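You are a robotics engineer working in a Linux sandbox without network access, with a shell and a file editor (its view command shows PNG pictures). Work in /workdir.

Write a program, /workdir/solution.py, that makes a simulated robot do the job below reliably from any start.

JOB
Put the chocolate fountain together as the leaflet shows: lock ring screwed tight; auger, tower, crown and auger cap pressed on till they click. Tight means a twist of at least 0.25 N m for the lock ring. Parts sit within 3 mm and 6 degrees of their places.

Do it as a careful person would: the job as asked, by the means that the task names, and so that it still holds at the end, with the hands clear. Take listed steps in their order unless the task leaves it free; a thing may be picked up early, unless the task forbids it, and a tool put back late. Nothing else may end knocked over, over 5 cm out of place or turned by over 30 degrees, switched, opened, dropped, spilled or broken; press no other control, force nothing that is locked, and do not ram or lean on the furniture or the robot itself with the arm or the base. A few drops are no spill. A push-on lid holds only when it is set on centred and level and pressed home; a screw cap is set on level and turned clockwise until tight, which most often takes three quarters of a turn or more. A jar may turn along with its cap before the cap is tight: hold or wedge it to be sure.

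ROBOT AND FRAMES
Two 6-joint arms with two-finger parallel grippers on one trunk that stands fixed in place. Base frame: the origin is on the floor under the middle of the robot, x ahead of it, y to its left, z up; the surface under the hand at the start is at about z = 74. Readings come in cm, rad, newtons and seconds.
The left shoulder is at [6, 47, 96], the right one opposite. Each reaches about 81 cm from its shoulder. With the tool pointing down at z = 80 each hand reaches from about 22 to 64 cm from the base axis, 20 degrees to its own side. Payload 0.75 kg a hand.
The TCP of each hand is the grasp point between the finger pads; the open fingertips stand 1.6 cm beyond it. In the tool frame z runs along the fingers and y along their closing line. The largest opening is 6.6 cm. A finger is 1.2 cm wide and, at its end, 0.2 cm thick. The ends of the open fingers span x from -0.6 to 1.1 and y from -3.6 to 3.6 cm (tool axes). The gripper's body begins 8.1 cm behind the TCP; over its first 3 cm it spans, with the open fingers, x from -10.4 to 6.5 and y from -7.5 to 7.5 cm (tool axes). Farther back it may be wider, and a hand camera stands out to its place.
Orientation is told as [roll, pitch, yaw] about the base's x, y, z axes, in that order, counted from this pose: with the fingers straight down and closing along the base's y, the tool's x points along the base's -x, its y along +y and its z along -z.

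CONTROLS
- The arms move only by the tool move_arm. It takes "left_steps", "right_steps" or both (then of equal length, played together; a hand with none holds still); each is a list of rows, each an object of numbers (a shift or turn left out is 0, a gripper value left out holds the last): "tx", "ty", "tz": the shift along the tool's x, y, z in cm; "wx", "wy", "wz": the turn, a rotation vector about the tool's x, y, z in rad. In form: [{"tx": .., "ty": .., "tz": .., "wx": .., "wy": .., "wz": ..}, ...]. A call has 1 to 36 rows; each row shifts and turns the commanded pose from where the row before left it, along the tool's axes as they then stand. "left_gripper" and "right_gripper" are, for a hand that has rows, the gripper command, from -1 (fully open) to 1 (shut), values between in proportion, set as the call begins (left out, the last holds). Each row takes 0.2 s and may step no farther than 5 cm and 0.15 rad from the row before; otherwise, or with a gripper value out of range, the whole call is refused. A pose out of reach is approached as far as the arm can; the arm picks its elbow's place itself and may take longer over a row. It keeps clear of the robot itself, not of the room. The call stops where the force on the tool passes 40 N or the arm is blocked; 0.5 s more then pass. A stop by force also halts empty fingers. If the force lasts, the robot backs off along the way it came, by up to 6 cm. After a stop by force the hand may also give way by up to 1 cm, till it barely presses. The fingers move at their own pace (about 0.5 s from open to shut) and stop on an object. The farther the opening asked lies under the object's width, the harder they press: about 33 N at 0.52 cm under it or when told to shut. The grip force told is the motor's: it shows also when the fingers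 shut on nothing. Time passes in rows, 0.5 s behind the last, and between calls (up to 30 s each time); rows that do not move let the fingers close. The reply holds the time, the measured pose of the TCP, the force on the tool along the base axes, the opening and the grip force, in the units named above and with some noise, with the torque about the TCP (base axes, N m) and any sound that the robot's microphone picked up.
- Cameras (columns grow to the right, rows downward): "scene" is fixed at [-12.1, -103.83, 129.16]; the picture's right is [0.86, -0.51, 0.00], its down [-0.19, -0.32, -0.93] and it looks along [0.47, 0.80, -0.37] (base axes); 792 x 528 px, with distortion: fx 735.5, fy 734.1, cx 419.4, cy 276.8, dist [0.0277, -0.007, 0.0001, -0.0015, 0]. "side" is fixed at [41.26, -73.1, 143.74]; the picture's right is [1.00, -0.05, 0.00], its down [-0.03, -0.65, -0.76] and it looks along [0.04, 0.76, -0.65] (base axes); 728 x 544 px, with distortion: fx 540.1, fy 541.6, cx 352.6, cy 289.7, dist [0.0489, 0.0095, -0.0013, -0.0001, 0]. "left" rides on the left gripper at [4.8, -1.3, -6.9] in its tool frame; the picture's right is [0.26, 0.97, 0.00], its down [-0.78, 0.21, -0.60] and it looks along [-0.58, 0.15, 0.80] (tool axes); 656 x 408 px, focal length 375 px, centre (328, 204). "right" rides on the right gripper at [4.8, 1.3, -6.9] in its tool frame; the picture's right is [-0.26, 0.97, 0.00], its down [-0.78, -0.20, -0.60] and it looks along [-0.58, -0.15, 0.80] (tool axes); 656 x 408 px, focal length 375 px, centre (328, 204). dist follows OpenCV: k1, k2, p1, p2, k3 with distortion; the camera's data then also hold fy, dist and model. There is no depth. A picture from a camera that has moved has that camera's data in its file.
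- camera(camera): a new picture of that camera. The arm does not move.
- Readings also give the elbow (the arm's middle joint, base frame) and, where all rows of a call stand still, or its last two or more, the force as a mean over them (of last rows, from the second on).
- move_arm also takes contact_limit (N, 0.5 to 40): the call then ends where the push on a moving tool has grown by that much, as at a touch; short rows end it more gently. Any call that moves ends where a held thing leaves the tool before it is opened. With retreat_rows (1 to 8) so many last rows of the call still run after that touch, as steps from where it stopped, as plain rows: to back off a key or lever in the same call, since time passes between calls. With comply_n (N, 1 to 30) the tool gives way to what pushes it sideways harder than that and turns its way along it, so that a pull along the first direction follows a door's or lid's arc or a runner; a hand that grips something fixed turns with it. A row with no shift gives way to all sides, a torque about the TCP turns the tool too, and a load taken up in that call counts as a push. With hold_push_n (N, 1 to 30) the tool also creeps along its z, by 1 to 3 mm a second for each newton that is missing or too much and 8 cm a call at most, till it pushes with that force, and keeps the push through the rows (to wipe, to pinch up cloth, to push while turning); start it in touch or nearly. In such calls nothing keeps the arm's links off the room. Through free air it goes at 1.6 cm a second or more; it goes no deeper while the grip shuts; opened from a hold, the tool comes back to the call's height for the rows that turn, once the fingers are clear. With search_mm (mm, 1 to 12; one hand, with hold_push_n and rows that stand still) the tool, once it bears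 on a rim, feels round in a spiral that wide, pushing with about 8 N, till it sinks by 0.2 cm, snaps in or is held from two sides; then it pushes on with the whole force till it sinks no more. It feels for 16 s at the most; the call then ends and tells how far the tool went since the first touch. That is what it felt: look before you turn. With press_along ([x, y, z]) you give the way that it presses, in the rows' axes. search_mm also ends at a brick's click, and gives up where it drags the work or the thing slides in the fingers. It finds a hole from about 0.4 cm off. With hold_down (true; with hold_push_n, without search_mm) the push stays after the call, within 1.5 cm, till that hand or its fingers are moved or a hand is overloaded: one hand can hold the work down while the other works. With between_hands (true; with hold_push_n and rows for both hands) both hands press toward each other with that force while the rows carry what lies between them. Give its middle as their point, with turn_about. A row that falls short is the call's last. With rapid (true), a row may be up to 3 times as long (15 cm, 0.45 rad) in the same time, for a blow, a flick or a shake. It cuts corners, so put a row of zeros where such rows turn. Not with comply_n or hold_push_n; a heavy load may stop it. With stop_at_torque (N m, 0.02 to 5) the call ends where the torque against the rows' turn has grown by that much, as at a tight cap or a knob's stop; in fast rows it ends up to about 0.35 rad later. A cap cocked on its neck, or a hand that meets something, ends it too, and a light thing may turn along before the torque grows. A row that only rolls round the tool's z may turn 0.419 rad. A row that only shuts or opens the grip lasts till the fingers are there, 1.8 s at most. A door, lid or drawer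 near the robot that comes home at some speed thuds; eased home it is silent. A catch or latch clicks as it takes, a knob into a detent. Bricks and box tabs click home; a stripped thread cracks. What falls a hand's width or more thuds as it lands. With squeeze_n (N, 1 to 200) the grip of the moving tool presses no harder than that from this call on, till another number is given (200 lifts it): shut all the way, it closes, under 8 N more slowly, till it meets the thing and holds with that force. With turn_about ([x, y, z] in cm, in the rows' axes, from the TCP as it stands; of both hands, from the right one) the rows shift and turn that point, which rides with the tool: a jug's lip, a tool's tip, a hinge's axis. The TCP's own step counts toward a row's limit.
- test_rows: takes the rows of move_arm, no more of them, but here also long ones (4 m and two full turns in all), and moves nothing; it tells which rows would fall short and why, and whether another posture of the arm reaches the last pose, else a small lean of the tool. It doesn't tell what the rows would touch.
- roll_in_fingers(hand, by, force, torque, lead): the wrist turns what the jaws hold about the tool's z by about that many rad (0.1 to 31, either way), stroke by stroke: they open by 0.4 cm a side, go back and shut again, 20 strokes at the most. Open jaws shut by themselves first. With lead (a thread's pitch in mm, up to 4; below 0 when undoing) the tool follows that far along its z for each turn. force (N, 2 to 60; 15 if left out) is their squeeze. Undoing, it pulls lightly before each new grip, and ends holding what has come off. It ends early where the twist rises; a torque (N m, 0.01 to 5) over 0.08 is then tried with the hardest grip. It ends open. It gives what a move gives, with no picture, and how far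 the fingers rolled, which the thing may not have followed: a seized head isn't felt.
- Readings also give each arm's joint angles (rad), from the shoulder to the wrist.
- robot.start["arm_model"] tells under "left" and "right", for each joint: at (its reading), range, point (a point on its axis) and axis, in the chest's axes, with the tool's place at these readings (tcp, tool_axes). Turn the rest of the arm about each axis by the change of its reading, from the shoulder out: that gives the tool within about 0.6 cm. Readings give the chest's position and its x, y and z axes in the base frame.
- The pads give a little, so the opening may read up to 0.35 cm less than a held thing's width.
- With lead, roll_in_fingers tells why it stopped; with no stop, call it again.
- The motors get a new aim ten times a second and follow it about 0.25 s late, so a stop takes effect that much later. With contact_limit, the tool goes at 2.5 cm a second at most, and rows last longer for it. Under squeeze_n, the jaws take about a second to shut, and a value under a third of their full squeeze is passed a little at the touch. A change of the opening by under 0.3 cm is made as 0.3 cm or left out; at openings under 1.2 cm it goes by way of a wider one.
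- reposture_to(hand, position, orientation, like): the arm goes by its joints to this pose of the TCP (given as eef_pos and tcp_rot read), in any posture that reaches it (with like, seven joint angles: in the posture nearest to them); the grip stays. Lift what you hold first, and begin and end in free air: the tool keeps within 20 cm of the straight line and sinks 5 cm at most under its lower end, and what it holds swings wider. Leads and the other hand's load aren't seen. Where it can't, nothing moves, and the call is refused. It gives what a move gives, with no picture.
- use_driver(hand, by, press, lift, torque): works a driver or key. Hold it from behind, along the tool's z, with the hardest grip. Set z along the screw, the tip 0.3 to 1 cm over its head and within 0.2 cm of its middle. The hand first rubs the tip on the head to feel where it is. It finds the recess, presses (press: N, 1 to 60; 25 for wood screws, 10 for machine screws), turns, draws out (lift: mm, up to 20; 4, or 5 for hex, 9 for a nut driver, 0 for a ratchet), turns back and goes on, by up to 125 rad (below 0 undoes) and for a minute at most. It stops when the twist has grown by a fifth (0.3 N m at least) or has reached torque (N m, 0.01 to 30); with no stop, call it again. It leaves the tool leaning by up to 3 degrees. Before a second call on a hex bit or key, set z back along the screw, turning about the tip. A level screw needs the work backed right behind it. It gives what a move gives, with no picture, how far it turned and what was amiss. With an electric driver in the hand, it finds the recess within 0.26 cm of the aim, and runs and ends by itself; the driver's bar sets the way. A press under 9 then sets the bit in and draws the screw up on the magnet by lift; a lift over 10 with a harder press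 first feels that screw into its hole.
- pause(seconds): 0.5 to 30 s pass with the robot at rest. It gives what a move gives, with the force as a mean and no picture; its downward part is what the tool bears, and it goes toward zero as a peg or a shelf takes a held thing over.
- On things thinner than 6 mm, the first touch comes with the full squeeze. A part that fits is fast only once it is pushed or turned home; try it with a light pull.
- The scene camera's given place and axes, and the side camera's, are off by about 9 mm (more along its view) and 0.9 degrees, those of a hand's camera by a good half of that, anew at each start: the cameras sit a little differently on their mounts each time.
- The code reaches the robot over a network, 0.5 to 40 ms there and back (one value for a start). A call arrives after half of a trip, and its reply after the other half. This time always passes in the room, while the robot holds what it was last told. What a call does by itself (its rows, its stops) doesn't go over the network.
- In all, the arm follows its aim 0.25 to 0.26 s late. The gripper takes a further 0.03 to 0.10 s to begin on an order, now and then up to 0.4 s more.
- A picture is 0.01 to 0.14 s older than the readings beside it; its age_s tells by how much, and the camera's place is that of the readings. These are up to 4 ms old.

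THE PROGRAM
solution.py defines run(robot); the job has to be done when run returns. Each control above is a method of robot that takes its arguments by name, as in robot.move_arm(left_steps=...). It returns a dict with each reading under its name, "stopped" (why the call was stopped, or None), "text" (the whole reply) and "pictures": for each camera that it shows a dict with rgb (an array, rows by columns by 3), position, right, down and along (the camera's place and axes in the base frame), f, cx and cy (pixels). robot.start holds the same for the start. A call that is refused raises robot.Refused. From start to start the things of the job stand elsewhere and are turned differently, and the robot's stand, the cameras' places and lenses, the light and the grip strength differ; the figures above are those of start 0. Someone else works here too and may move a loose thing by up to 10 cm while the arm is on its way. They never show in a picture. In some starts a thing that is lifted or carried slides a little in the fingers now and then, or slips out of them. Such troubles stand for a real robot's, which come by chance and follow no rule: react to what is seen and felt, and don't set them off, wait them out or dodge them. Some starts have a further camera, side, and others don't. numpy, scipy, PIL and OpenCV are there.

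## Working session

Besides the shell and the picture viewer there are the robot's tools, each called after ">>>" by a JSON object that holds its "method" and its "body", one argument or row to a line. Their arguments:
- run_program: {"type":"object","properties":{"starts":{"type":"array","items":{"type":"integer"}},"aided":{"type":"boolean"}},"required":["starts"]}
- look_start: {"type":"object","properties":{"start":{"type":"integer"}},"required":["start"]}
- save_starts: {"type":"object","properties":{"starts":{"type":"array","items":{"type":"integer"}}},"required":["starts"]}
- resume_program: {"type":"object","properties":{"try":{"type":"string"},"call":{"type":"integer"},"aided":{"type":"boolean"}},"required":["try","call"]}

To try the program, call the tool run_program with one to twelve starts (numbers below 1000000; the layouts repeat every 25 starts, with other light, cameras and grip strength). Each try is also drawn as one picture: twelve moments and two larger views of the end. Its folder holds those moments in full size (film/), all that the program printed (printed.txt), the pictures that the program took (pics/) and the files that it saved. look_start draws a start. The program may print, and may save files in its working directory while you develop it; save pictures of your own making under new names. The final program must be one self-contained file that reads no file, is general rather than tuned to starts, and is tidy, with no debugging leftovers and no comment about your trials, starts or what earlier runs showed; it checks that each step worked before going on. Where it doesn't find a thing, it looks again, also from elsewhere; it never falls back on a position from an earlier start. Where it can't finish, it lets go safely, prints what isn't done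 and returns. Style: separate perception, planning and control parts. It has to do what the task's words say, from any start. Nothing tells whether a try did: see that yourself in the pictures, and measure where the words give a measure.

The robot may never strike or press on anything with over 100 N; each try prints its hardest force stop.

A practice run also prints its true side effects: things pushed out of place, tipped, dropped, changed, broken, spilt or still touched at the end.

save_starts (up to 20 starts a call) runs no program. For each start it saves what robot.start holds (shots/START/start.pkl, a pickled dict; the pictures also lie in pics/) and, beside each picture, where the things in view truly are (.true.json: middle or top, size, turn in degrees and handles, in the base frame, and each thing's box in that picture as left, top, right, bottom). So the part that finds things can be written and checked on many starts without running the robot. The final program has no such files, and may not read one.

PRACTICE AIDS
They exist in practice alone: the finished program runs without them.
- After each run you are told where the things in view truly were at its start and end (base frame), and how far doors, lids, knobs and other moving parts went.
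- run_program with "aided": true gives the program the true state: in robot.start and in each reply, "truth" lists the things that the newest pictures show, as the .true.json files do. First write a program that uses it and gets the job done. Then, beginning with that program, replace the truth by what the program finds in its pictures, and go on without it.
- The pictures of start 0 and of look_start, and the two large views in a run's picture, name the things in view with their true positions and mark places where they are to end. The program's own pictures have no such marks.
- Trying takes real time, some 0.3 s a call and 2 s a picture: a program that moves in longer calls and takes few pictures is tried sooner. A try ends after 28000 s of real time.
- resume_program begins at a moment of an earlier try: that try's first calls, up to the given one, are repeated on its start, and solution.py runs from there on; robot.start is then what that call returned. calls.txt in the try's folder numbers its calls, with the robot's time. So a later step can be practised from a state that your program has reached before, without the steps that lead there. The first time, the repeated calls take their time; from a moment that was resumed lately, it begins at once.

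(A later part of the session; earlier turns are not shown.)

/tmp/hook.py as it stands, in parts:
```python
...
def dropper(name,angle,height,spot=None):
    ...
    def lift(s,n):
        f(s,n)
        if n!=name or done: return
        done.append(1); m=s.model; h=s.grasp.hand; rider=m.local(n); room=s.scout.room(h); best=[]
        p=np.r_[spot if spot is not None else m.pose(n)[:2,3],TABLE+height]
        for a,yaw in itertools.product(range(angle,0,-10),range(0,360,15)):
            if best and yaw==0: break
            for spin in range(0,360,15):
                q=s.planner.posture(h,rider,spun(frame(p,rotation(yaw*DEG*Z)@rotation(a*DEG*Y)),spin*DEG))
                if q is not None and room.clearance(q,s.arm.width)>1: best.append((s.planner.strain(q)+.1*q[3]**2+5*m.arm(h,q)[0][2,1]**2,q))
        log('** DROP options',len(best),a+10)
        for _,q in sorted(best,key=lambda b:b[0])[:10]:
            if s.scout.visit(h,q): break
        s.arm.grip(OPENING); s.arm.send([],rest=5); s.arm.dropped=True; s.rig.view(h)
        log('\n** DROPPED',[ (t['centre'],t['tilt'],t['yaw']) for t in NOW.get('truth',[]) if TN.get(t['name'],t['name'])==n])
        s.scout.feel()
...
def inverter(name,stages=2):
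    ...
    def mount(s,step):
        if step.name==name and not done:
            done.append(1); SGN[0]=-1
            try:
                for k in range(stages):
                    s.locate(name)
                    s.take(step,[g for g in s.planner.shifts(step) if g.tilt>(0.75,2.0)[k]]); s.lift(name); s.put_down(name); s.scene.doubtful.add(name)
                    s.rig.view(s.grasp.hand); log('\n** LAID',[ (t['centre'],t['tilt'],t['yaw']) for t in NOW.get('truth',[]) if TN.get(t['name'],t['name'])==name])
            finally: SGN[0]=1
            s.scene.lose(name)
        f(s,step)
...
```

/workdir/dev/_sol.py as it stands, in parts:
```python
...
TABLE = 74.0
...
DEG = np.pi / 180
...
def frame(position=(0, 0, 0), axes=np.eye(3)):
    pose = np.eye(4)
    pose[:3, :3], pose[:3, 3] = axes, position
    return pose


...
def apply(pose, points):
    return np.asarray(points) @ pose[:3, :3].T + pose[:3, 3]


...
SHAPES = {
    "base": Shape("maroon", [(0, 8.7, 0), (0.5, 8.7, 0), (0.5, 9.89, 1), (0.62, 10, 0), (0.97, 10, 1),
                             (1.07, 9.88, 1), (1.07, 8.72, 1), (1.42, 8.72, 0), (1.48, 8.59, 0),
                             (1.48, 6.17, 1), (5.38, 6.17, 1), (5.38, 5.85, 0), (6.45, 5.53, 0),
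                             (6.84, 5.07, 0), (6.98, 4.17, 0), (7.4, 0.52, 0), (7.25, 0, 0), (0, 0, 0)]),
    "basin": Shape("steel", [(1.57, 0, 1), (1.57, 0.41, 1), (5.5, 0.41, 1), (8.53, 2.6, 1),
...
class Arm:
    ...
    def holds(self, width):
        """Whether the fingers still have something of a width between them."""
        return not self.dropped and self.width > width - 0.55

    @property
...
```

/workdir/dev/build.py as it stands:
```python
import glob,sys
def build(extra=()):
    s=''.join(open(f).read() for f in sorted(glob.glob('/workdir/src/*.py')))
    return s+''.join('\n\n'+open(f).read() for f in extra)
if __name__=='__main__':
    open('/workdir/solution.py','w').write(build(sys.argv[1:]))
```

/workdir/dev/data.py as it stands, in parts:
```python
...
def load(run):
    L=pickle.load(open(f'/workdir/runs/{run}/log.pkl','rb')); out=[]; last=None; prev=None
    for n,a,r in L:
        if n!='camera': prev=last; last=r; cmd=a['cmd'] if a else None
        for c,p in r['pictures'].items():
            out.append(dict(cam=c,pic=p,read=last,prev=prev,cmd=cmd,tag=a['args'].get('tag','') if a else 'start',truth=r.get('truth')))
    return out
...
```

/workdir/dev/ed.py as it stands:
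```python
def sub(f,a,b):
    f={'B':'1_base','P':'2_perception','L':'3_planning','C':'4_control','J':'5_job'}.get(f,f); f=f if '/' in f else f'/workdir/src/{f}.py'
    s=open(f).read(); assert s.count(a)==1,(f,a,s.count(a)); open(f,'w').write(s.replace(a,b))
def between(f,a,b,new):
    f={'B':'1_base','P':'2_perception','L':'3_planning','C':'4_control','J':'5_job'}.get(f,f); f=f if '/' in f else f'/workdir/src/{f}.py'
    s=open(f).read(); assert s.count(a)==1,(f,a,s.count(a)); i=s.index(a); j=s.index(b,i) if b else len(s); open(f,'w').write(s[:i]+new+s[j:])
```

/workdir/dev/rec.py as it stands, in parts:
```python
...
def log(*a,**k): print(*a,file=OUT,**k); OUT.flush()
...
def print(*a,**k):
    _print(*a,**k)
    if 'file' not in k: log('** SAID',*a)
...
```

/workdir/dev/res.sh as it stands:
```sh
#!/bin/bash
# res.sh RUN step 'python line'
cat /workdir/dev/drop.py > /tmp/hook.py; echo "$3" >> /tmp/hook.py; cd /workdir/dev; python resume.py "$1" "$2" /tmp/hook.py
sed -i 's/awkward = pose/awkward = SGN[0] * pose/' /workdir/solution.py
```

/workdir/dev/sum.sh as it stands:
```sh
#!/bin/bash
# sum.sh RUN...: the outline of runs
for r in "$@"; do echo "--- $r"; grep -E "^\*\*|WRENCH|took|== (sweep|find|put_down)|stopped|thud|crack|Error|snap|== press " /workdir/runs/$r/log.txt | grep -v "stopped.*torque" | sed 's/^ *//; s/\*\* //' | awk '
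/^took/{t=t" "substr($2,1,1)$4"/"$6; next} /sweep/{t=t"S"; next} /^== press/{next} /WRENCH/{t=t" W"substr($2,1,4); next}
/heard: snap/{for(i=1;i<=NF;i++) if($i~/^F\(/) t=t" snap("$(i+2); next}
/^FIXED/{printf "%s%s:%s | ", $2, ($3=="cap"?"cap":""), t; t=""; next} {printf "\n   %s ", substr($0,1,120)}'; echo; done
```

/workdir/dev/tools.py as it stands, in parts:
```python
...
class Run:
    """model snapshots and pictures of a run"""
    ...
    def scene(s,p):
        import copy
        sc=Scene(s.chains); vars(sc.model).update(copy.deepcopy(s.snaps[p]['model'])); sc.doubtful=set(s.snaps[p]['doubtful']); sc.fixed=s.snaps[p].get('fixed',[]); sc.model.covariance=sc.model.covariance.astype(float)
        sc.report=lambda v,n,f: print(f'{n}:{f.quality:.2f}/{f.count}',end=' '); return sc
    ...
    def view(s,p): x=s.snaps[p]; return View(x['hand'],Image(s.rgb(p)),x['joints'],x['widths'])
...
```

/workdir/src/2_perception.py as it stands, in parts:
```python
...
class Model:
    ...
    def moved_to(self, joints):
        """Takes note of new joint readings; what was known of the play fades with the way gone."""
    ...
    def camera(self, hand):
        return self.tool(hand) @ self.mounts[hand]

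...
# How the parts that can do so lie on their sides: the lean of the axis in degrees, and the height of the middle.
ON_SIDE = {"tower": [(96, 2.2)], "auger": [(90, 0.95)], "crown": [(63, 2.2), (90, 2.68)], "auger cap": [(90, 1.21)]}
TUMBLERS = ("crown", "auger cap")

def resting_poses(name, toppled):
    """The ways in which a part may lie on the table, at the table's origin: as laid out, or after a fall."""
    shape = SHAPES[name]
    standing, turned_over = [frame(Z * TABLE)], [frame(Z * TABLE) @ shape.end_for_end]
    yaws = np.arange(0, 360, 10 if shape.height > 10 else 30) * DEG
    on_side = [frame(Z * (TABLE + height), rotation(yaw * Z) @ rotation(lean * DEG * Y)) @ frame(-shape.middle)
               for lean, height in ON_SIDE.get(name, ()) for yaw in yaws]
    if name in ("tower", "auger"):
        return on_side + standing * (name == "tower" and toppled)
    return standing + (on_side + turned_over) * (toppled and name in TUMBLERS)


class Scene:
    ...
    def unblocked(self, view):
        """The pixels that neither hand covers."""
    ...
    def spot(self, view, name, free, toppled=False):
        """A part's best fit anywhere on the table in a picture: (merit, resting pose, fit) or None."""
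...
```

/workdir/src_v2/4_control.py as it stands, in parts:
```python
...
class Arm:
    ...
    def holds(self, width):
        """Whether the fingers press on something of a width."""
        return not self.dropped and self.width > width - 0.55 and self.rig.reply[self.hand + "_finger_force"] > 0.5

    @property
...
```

```bash
cd /workdir/dev; python - <<'E'
from ed import *
sub('C','''        return not self.dropped and self.width > width - 0.55
''','''        return not self.dropped and self.width > width - 0.55 and self.rig.reply[self.hand + "_finger_force"] > 0.5
''')
between('P','ON_SIDE = {','\n\ndef resting_poses','''ON_SIDE = {"tower": [(96, 2.2)], "auger": [(90, 0.95)], "crown": [(63, 2.2), (90, 2.68)], "auger cap": [(90, 1.21)],
           "sealing ring": [(90, 2.27)], "lock ring": [(90, 2.46)]}
RINGS = ("sealing ring", "lock ring")  # alike on both sides: the one that faces up or toward the robot counts as the top
TUMBLERS = ("crown", "auger cap", *RINGS)
''')
sub('P','''    standing, turned_over = [frame(Z * TABLE)], [frame(Z * TABLE) @ shape.end_for_end]
    yaws = np.arange(0, 360, 10 if shape.height > 10 else 30) * DEG
''','''    standing, turned_over = [frame(Z * TABLE)], [frame(Z * TABLE) @ shape.end_for_end] * (name not in RINGS)
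    yaws = np.radians(range(90, 270, 12) if name in RINGS else range(0, 360, 10 if shape.height > 10 else 30))
''')
E
awk 'length>120' ../src/*.py; cat resume.py; cat > t6.py <<'E'
from tools import *
R=Run('042_start88')
for p in range(43,52):
    sc=R.scene(p); v=R.view(p); sc.model.moved_to(v.joints); t=time.time(); f=sc.spot(v,'sealing ring',sc.unblocked(v),True)
    print(p,v.hand,f and (round(f[0],2),round(f[2].quality,2),f[2].count,apply(sc.model.camera(v.hand)@f[2].pose,SHAPES['sealing ring'].middle),(sc.model.camera(v.hand)@f[2].pose)[:3,2]),[(t['centre'],t['tilt'],t['yaw']) for t in R.cams[p]['truth'] if t['name']=='sealing ring'],round(time.time()-t,1))
E
python t6.py
```

```text
RINGS = ("sealing ring", "lock ring")  # alike on both sides: the one that faces up or toward the robot counts as the top
import sys,pickle,base64,zlib,re
from build import build
run,name=sys.argv[1:3]; b=open(f'/workdir/runs/{run}/state_{name.replace(" ","_")}.pkl','rb').read(); t=pickle.loads(b)['reply']['t']
s=build(['/workdir/dev/rec.py']+sys.argv[3:])+f'\nrestore({base64.b64encode(zlib.compress(b))!r},{name!r})\n'
open('/workdir/solution.py','w').write(s)
print(t,[l for l in open(f'/workdir/runs/{run}/calls.txt') if abs(float(re.findall(r'[\d.]+(?= s)',l)[0])-t)<.6] if 0 else '')
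for l in open(f'/workdir/runs/{run}/calls.txt'):
    m=re.search(r'(\d+\.\d+)',l)
    if m and abs(float(m.group(1))-t)<0.9: print(l.rstrip()[:100])
43 left (np.float64(0.87), np.float64(0.89), 88, array([62.23, 42.64, 76.36]), array([ 0.02,  1.  , -0.02])) [([62.8, 42.3, 76.3], 90, 0.0)] 0.1
44 left (np.float64(0.66), np.float64(0.72), 96, array([62.3 , 42.61, 75.99]), array([-0.01,  1.  , -0.01])) [([62.8, 42.3, 76.3], 90, 0.0)] 0.1
45 left (np.float64(0.61), np.float64(0.72), 112, array([61.96, 42.64, 76.55]), array([ 0.03,  1.  , -0.03])) [([62.8, 42.3, 76.3], 90, 0.0)] 0.1
46 left (np.float64(0.84), np.float64(0.89), 105, array([62.29, 42.7 , 76.18]), array([-0.01, -1.  ,  0.02])) [([62.8, 42.3, 76.3], 90, 0.0)] 0.1
47 left None [([62.8, 42.3, 76.3], 90, 0.0)] 0.1
48 left (np.float64(0.98), np.float64(1.0), 71, array([62.28, 42.58, 76.11]), array([ 0.  ,  1.  , -0.01])) [([62.8, 42.3, 76.3], 90, 0.0)] 0.1
49 left (np.float64(0.67), np.float64(0.67), 70, array([62.32, 42.62, 76.04]), array([-0.01,  1.  ,  0.  ])) [([62.8, 42.3, 76.3], 90, 0.0)] 0.1
50 left (np.float64(0.34), np.float64(0.71), 41, array([62.24, 42.55, 76.17]), array([-0.02,  1.  , -0.  ])) [([62.8, 42.3, 76.3], 90, 0.0)] 0.1
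51 left (np.float64(0.62), np.float64(0.73), 62, array([62.36, 42.78, 75.94]), array([-0.,  1., -0.])) [([62.8, 42.3, 76.3], 90, 0.0)] 0.1
```

```bash
cd /workdir/dev; python - <<'E'
from ed import *
sub('P','''RINGS = ("sealing ring", "lock ring")  # alike on both sides: the one that faces up or toward the robot counts as the top
''','''RINGS = ("sealing ring", "lock ring")  # whichever side faces up, or toward the robot, counts as the top
''')
E
./res.sh 042_start88 "sealing ring" "lost('sealing ring'); only('sealing ring')"; sed -n 92,99p ../runs/042_start88/calls.txt | cut -c1-100
```

```text
95.3 
75 95.3 s move_arm
76 95.3 s camera
77 95.5 s camera
92 110.3 s camera
93 112.0 s move_arm
94 112.9 s move_arm
95 114.7 s move_arm
96 115.5 s move_arm
97 116.8 s reposture_to
98 116.8 s camera
99 117.8 s move_arm
```

>>> {"method": "resume_program", "body": {
  "try": "042_start88",
  "call": 95,
  "aided": true
}}

```text
start 88: the program ran to its end; ended at 274 s after 143 calls; force stops 0; side effects: none; picture: runs/043_start88/film.png
truly, at the start (base frame, cm): fountain base middle [42.1, 5.7, 79.0], turned 57.0 degrees; fountain basin middle [36.7, 32.6, 76.0], turned -96.0 degrees; sealing ring middle [62.9, 44.7, 74.4], turned 74.0 degrees; large tier middle [34.5, -14.8, 75.8], turned 90.0 degrees; medium tier middle [50.3, -13.9, 75.5], turned 91.0 degrees; small tier middle [36.1, -32.6, 75.3], turned -157.0 degrees; lock ring middle [70.9, 33.4, 74.7], turned 150.0 degrees; auger middle [54.3, 34.8, 82.8], turned 111.0 degrees; fountain tower middle [52.1, -26.6, 76.2], turned 134.0 degrees; fountain crown middle [62.7, -39.0, 75.3], turned -99.0 degrees; auger cap middle [46.7, 49.4, 74.9], turned 60.0 degrees; auger block middle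 [54.3, 34.8, 74.9], turned -69.0 degrees; fountain leaflet middle [76.5, 5.4, 87.3], turned -85.0 degrees
truly, at the end (base frame, cm): fountain base middle [42.1, 5.7, 79.0], turned 57.0 degrees; fountain basin middle [42.0, 5.7, 82.2], turned -109.0 degrees; sealing ring middle [42.1, 5.7, 81.0], turned 119.0 degrees; large tier middle [34.5, -14.8, 75.8], turned 90.0 degrees; medium tier middle [50.3, -13.9, 75.5], turned 91.0 degrees; small tier middle [36.1, -32.6, 75.3], turned -157.0 degrees; lock ring middle [70.9, 33.4, 74.7], turned 150.0 degrees; auger middle [54.3, 34.8, 82.8], turned 111.0 degrees; fountain tower middle [52.1, -26.6, 76.2], turned 134.0 degrees; fountain crown middle [62.7, -39.0, 75.3], turned -99.0 degrees; auger cap middle [46.7, 49.4, 74.9], turned 60.0 degrees; fountain leaflet middle [76.5, 5.4, 87.3], turned -85.0 degrees; auger block middle [54.3, 34.8, 74.9], turned -69.0 degrees; basket slat middle [43.5, -45.7, 76.4], turned 0.0 degrees; basket slat middle [43.5, -48.9, 76.4], turned 0.0 degrees; slat block middle [43.5, -50.5, 74.9], turned -90.0 degrees
sealing ring: the sealing ring lies another way than it seemed to
sealing ring: the sealing ring sits awkwardly in the fingers
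sealing ring: the fingers have missed the sealing ring
sealing ring: the sealing ring sits awkwardly in the fingers
Not put on: lock ring, auger, tower, large tier, medium tier, small tier, crown, auger cap
```

```bash
cd /workdir/dev; ./sum.sh 043_start88; grep -E "P[0-9]+ |SAID|==|took" ../runs/043_start88/log.txt | cut -c1-110 | head -60; python - <<'E'
import pickle
L=pickle.load(open(f'../runs/043_start88/log.pkl','rb')); p=0; last=None
for i,(n,k,r) in enumerate(L):
    if n=='camera':
        t=[(t['centre'],t['tilt'],t['yaw']) for t in r.get('truth',[]) if t['name']=='sealing ring']
        if t!=last and p<32: print(p,t)
        last=t; p+=1
E
```

```text
--- 043_start88

   == find sealing ring 
   SAID sealing ring: the sealing ring lies another way than it seemed to 
   SAID sealing ring: the sealing ring sits awkwardly in the fingers 
   == put_down sealing ring 
   SAID sealing ring: the fingers have missed the sealing ring 
   == find sealing ring 
   SAID sealing ring: the sealing ring sits awkwardly in the fingers 
   == put_down sealing ring sealing: l90/0.1 l44/1.7 l50/0.5 l0/4.0 | 
   SAID Not put on: lock ring, auger, tower, large tier, medium tier, small tier, crown, auger cap 
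== mount sealing ring
== find sealing ring
  #3 P0 l lock ring:0.98/60 auger:0.85/46 
  #6 P1 l lock ring:0.95/80 sealing ring:1.00/46 auger:0.91/44 
  #9 P2 l lock ring:0.95/74 sealing ring:1.00/104 auger:0.94/48 
  #13 P3 l lock ring:0.82/56 sealing ring:0.89/121 auger:0.85/298 
== take sealing ring
  #17 P4 l sealing ring:0.73/197 
  #19 P5 l sealing ring:1.00/114 
** SAID sealing ring: the sealing ring lies another way than it seemed to
== free_hands sealing ring
== mount sealing ring
  #23 P6 l lock ring:0.93/73 sealing ring:1.00/104 auger:0.90/50 
  #27 P7 l lock ring:0.83/58 sealing ring:0.88/121 auger:0.83/301 
== take sealing ring
  #31 P8 l lock ring:0.90/126 sealing ring:0.83/204 
  #33 P9 l lock ring:0.86/121 sealing ring:0.96/280 
  #35 P10 l lock ring:0.89/118 sealing ring:0.91/362 
    took left tilt 90 cost 0.1
== bring sealing ring
  #42 P11 l sealing ring:0.99/286 
** SAID sealing ring: the sealing ring sits awkwardly in the fingers
== free_hands sealing ring
== put_down sealing ring
  #48 P12 l sealing ring:0.99/286 
== let_go sealing ring
== mount sealing ring
  #55 P13 l lock ring:0.82/49 sealing ring:0.87/121 auger cap:1.00/36 auger:0.86/176 
  #58 P14 l lock ring:0.97/65 sealing ring:0.82/119 auger cap:1.00/26 auger:0.92/175 
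  #61 P15 l base:0.73/109 basin:0.88/195 crown:0.79/70 sealing ring:0.74/103 auger:0.85/199 
== take sealing ring
  #64 P16 l sealing ring:0.80/209 
  #66 P17 l sealing ring:0.89/289 
  #68 P18 l sealing ring:0.96/360 
    took left tilt 44 cost 1.7
** SAID sealing ring: the fingers have missed the sealing ring
== free_hands sealing ring
== mount sealing ring
== find sealing ring
  #75 P19 l lock ring:0.87/53 auger cap:1.00/28 auger:0.90/139 
  #78 P20 l lock ring:0.83/54 sealing ring:0.82/119 auger cap:1.00/31 auger:0.91/190 
  #81 P21 l lock ring:0.83/54 sealing ring:0.91/119 auger cap:1.00/34 auger:0.88/187 
  #84 P22 l lock ring:0.97/65 sealing ring:0.82/119 auger cap:1.00/26 auger:0.93/172 
  #87 P23 l base:0.69/118 basin:0.85/197 crown:0.77/70 sealing ring:0.75/107 auger:0.86/191 
== take sealing ring
  #89 P24 l sealing ring:0.79/223 
  #91 P25 l sealing ring:0.89/283 
  #93 P26 l sealing ring:0.89/344 
    took left tilt 50 cost 0.5
== bring sealing ring
  #96 P27 l (disturbed) sealing ring:0.80/255 
** SAID sealing ring: the sealing ring sits awkwardly in the fingers
== free_hands sealing ring
== put_down sealing ring
  #99 P28 l sealing ring:0.96/257 
== let_go sealing ring
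== mount sealing ring
== take sealing ring
  #105 P29 l sealing ring:0.76/165 
  #107 P30 l sealing ring:0.81/257 
0 [([62.8, 42.3, 76.3], 90, 0.0)]
11 [([63.0, 42.4, 81.3], 90, 1.0)]
12 [([46.5, 29.7, 81.3], 90, -95.0)]
13 [([46.2, 29.7, 76.3], 90, -96.0)]
19 [([46.3, 29.8, 76.3], 90, -95.0)]
27 [([46.3, 29.9, 80.5], 90, -98.0)]
28 [([42.5, 29.5, 79.5], 0, 139.0)]
29 [([42.5, 29.7, 74.4], 0, 139.0)]
```

```bash
cd /workdir/dev; sed -n '/#68 /,/#74 /p;/#93 /,/#96 /p' ../runs/043_start88/log.txt | cut -c1-150; python - <<'E'
import pickle,glob
for d in sorted(glob.glob('../runs/04[123]_*')):
    L=pickle.load(open(d+'/log.pkl','rb')); t=0
    for i,(n,k,r) in enumerate(L):
        if n=='camera' or isinstance(r,str): continue
        for h in('left','right'):
            if abs(k.get(h+'_gripper',9)+1/6)<1e-3: print(d[8:],'dt %.1f'%(r['t']-t),r[h+'_width'],r[h+'_finger_force'],end=' | ')
        t=r['t']
E
```

```text
  #68 P18 l sealing ring:0.96/360 
    settled True (0.01 0.01 -0.04) (0.2 -0.1) q (33 28 134 41 -33 166)
    took left tilt 44 cost 1.7
  #69 t=197.8 move l1 (44.85 30.15 77.60) F(-3 2 2) T0.01 w 3.81 0.5
** SAID sealing ring: the fingers have missed the sealing ring
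== free_hands sealing ring
  #70 t=198.8 move l1 (44.82 30.15 77.55) F(-3 2 3) T0.07 w 6.45 0.1
  #71 t=200.3 move l5 (40.52 30.67 81.62) F(4 -2 -6) T0.03 w 6.45 0.0
== mount sealing ring
== find sealing ring
  #72 t=201.2 move l1 (40.49 30.70 81.63) F(4 -1 -5) T0.04 w 6.45 0.0
  #73 t=202.3 repo l0 (42.20 30.40 90.04) F(3 -4 -3) T-0.02 w 6.45 0.1
  #74 t=205.2 repo l0 (35.12 34.23 101.19) F(-1 -0 -4) T0.12 w 6.45 0.0
  #93 P26 l sealing ring:0.89/344 
    settled True (0.08 0.06 -0.09) (0.5 -0.1) q (32 26 131 52 -24 154)
    took left tilt 50 cost 0.5
  #94 t=227.9 move l1 (44.98 30.38 77.56) F(-5 1 4) T0.04 w 3.63 2.4
== bring sealing ring
  #95 t=229.5 move l5 (44.83 30.63 82.47) F(4 -3 -4) T0.08 w 3.75 2.3
  #96 P27 l (disturbed) sealing ring:0.80/255 
041_start63 dt 1.2 3.92 1.7 | 041_start64 dt 1.1 3.8 2.7 | 041_start75 dt 1.3 3.72 3.3 | 041_start76 dt 1.2 3.75 2.6 | 041_start76 dt 1.1 3.89 2.3 | 041_start76 dt 1.2 3.81 2.2 | 041_start77 dt 2.1 3.9 1.4 | 041_start77 dt 1.9 3.86 1.1 | 041_start78 dt 1.1 3.88 2.3 | 041_start79 dt 1.0 3.88 2.1 | 041_start80 dt 0.9 3.86 1.9 | 041_start81 dt 1.0 3.66 2.4 | 041_start82 dt 0.9 3.8 3.2 | 042_start101 dt 1.7 3.74 2.2 | 042_start104 dt 0.9 3.89 2.0 | 042_start105 dt 1.4 3.72 3.1 | 042_start83 dt 1.2 3.71 2.4 | 042_start84 dt 1.0 3.9 1.5 | 042_start85 dt 1.2 3.67 2.5 | 042_start86 dt 1.1 3.72 2.0 | 042_start87 dt 1.0 3.87 1.7 | 042_start88 dt 1.6 3.66 2.8 | 042_start89 dt 1.9 3.85 0.1 | 042_start89 dt 1.3 3.72 1.4 | 043_start88 dt 1.7 3.75 1.9 | 043_start88 dt 2.3 3.81 0.5 | 043_start88 dt 1.3 3.63 2.4 | 043_start88 dt 2.0 3.88 1.4 | 
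```

```bash
cd /workdir/dev; ./res.sh 042_start105 "lock ring" "dropper('lock ring',90,2.9+0.6,(42,36)); only('lock ring')"; sed -i 's/room.clearance(q,s.arm.width)>1:/room.clearance(q,s.arm.width)>0.2:/; s/2.9+0.6/2.8/' ../solution.py
```

```text
116.7 
114 116.7 s move_arm
115 116.7 s camera
116 116.8 s camera
```

>>> {"method": "resume_program", "body": {
  "try": "042_start105",
  "call": 114,
  "aided": true
}}

```text
start 105: the program ran to its end; ended at 337 s after 147 calls; force stops 0; side effects: none; picture: runs/044_start105/film.png
truly, at the start (base frame, cm): fountain base middle [38.4, 12.4, 79.0], turned 105.0 degrees; fountain basin middle [36.8, 37.6, 76.0], turned 99.0 degrees; sealing ring middle [48.9, 58.2, 74.4], turned 177.0 degrees; large tier middle [37.0, -8.2, 75.8], turned 97.0 degrees; medium tier middle [60.1, -13.7, 75.5], turned -48.0 degrees; small tier middle [32.1, -31.9, 75.3], turned -102.0 degrees; lock ring middle [31.0, 53.0, 74.7], turned -132.0 degrees; auger middle [52.5, 39.9, 82.8], turned 53.0 degrees; fountain tower middle [54.5, -33.7, 76.2], turned 3.0 degrees; fountain crown middle [34.7, -21.5, 75.3], turned -105.0 degrees; auger cap middle [50.6, 51.1, 74.9], turned 17.0 degrees; auger block middle [52.5, 39.9, 74.9], turned -127.0 degrees; fountain leaflet middle [73.9, 20.8, 87.3], turned -81.0 degrees
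truly, at the end (base frame, cm): fountain base middle [38.3, 12.5, 79.0], turned 104.0 degrees; fountain basin middle [38.3, 12.4, 82.2], turned 62.0 degrees; sealing ring middle [38.3, 12.5, 81.0], turned 125.0 degrees; large tier middle [37.0, -8.2, 75.8], turned 97.0 degrees; medium tier middle [60.1, -13.7, 75.5], turned -48.0 degrees; small tier middle [32.1, -31.9, 75.3], turned -102.0 degrees; lock ring middle [38.3, 12.5, 82.1], turned 69.0 degrees; auger middle [52.5, 39.9, 82.8], turned 53.0 degrees; fountain tower middle [54.5, -33.7, 76.2], turned 3.0 degrees; fountain crown middle [34.7, -21.5, 75.3], turned -105.0 degrees; auger cap middle [50.6, 51.1, 74.9], turned 17.0 degrees; auger block middle [52.5, 39.9, 74.9], turned -127.0 degrees; fountain leaflet middle [73.9, 20.8, 87.3], turned -81.0 degrees; basket slat middle [43.5, -40.7, 76.4], turned 0.0 degrees; basket slat middle [43.5, -43.9, 76.4], turned 0.0 degrees; slat block middle [43.5, -45.5, 74.9], turned -90.0 degrees
lock ring: the lock ring has slipped out of the fingers
Not put on: auger, tower, large tier, medium tier, small tier, crown, auger cap
```

```bash
cd /workdir/dev; ./sum.sh 044_start105
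```

```text
--- 044_start105

   DROP options 121 70 
   DROPPED [([39.3, 36.3, 74.7], 0, 97.0)] 
   SAID lock ring: the lock ring has slipped out of the fingers 
   == find lock ring lock: l24/1.5 l16/1.0 l0/2.2 W0.56 | 
   SAID Not put on: auger, tower, large tier, medium tier, small tier, crown, auger cap 
```

```bash
cd /workdir/dev; ./res.sh 042_start105 "lock ring" "inverter('lock ring',1); only('lock ring')"; sed -i 's/g.tilt>(0.75,2.0)/g.tilt>(1.2,2.0)/' ../solution.py
```

```text
116.7 
114 116.7 s move_arm
115 116.7 s camera
116 116.8 s camera
```

>>> {"method": "resume_program", "body": {
  "try": "042_start105",
  "call": 114,
  "aided": true
}}

```text
start 105: the program ran to its end; ended at 315 s after 138 calls; force stops 0; side effects: none; picture: runs/045_start105/film.png
truly, at the start (base frame, cm): fountain base middle [38.4, 12.4, 79.0], turned 105.0 degrees; fountain basin middle [36.8, 37.6, 76.0], turned 99.0 degrees; sealing ring middle [48.9, 58.2, 74.4], turned 177.0 degrees; large tier middle [37.0, -8.2, 75.8], turned 97.0 degrees; medium tier middle [60.1, -13.7, 75.5], turned -48.0 degrees; small tier middle [32.1, -31.9, 75.3], turned -102.0 degrees; lock ring middle [31.0, 53.0, 74.7], turned -132.0 degrees; auger middle [52.5, 39.9, 82.8], turned 53.0 degrees; fountain tower middle [54.5, -33.7, 76.2], turned 3.0 degrees; fountain crown middle [34.7, -21.5, 75.3], turned -105.0 degrees; auger cap middle [50.6, 51.1, 74.9], turned 17.0 degrees; auger block middle [52.5, 39.9, 74.9], turned -127.0 degrees; fountain leaflet middle [73.9, 20.8, 87.3], turned -81.0 degrees
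truly, at the end (base frame, cm): fountain base middle [38.4, 12.4, 79.0], turned 105.0 degrees; fountain basin middle [38.4, 12.3, 82.2], turned 62.0 degrees; sealing ring middle [38.4, 12.5, 81.0], turned 126.0 degrees; large tier middle [37.0, -8.2, 75.8], turned 97.0 degrees; medium tier middle [60.1, -13.7, 75.5], turned -48.0 degrees; small tier middle [32.1, -31.9, 75.3], turned -102.0 degrees; lock ring middle [38.4, 12.4, 82.1], turned 177.0 degrees; auger middle [52.5, 39.9, 82.8], turned 53.0 degrees; fountain tower middle [54.5, -33.7, 76.2], turned 3.0 degrees; fountain crown middle [34.7, -21.5, 75.3], turned -105.0 degrees; auger cap middle [50.6, 51.1, 74.9], turned 17.0 degrees; auger block middle [52.5, 39.9, 74.9], turned -127.0 degrees; fountain leaflet middle [73.9, 20.8, 87.3], turned -81.0 degrees; basket slat middle [43.5, -40.7, 76.4], turned 0.0 degrees; basket slat middle [43.5, -43.9, 76.4], turned 0.0 degrees; slat block middle [43.5, -45.5, 74.9], turned -90.0 degrees
lock ring: the lock ring is out of reach
Not put on: auger, tower, large tier, medium tier, small tier, crown, auger cap
```

```bash
cd /workdir/dev; ./sum.sh 045_start105
```

```text
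--- 045_start105

   SAID lock ring: the lock ring is out of reach 
   == find lock ring lock: l0/0.0 l0/1.2 W0.51 | 
   SAID Not put on: auger, tower, large tier, medium tier, small tier, crown, auger cap 
```

```bash
cd /workdir/dev; python build.py; awk 'length>120' /workdir/src/*.py; wc -l /workdir/solution.py; python -c "import ast;ast.parse(open('/workdir/solution.py').read())"; grep -n "truth\|open(\|pickle\|imwrite" /workdir/solution.py
```

```text
2358 /workdir/solution.py
```

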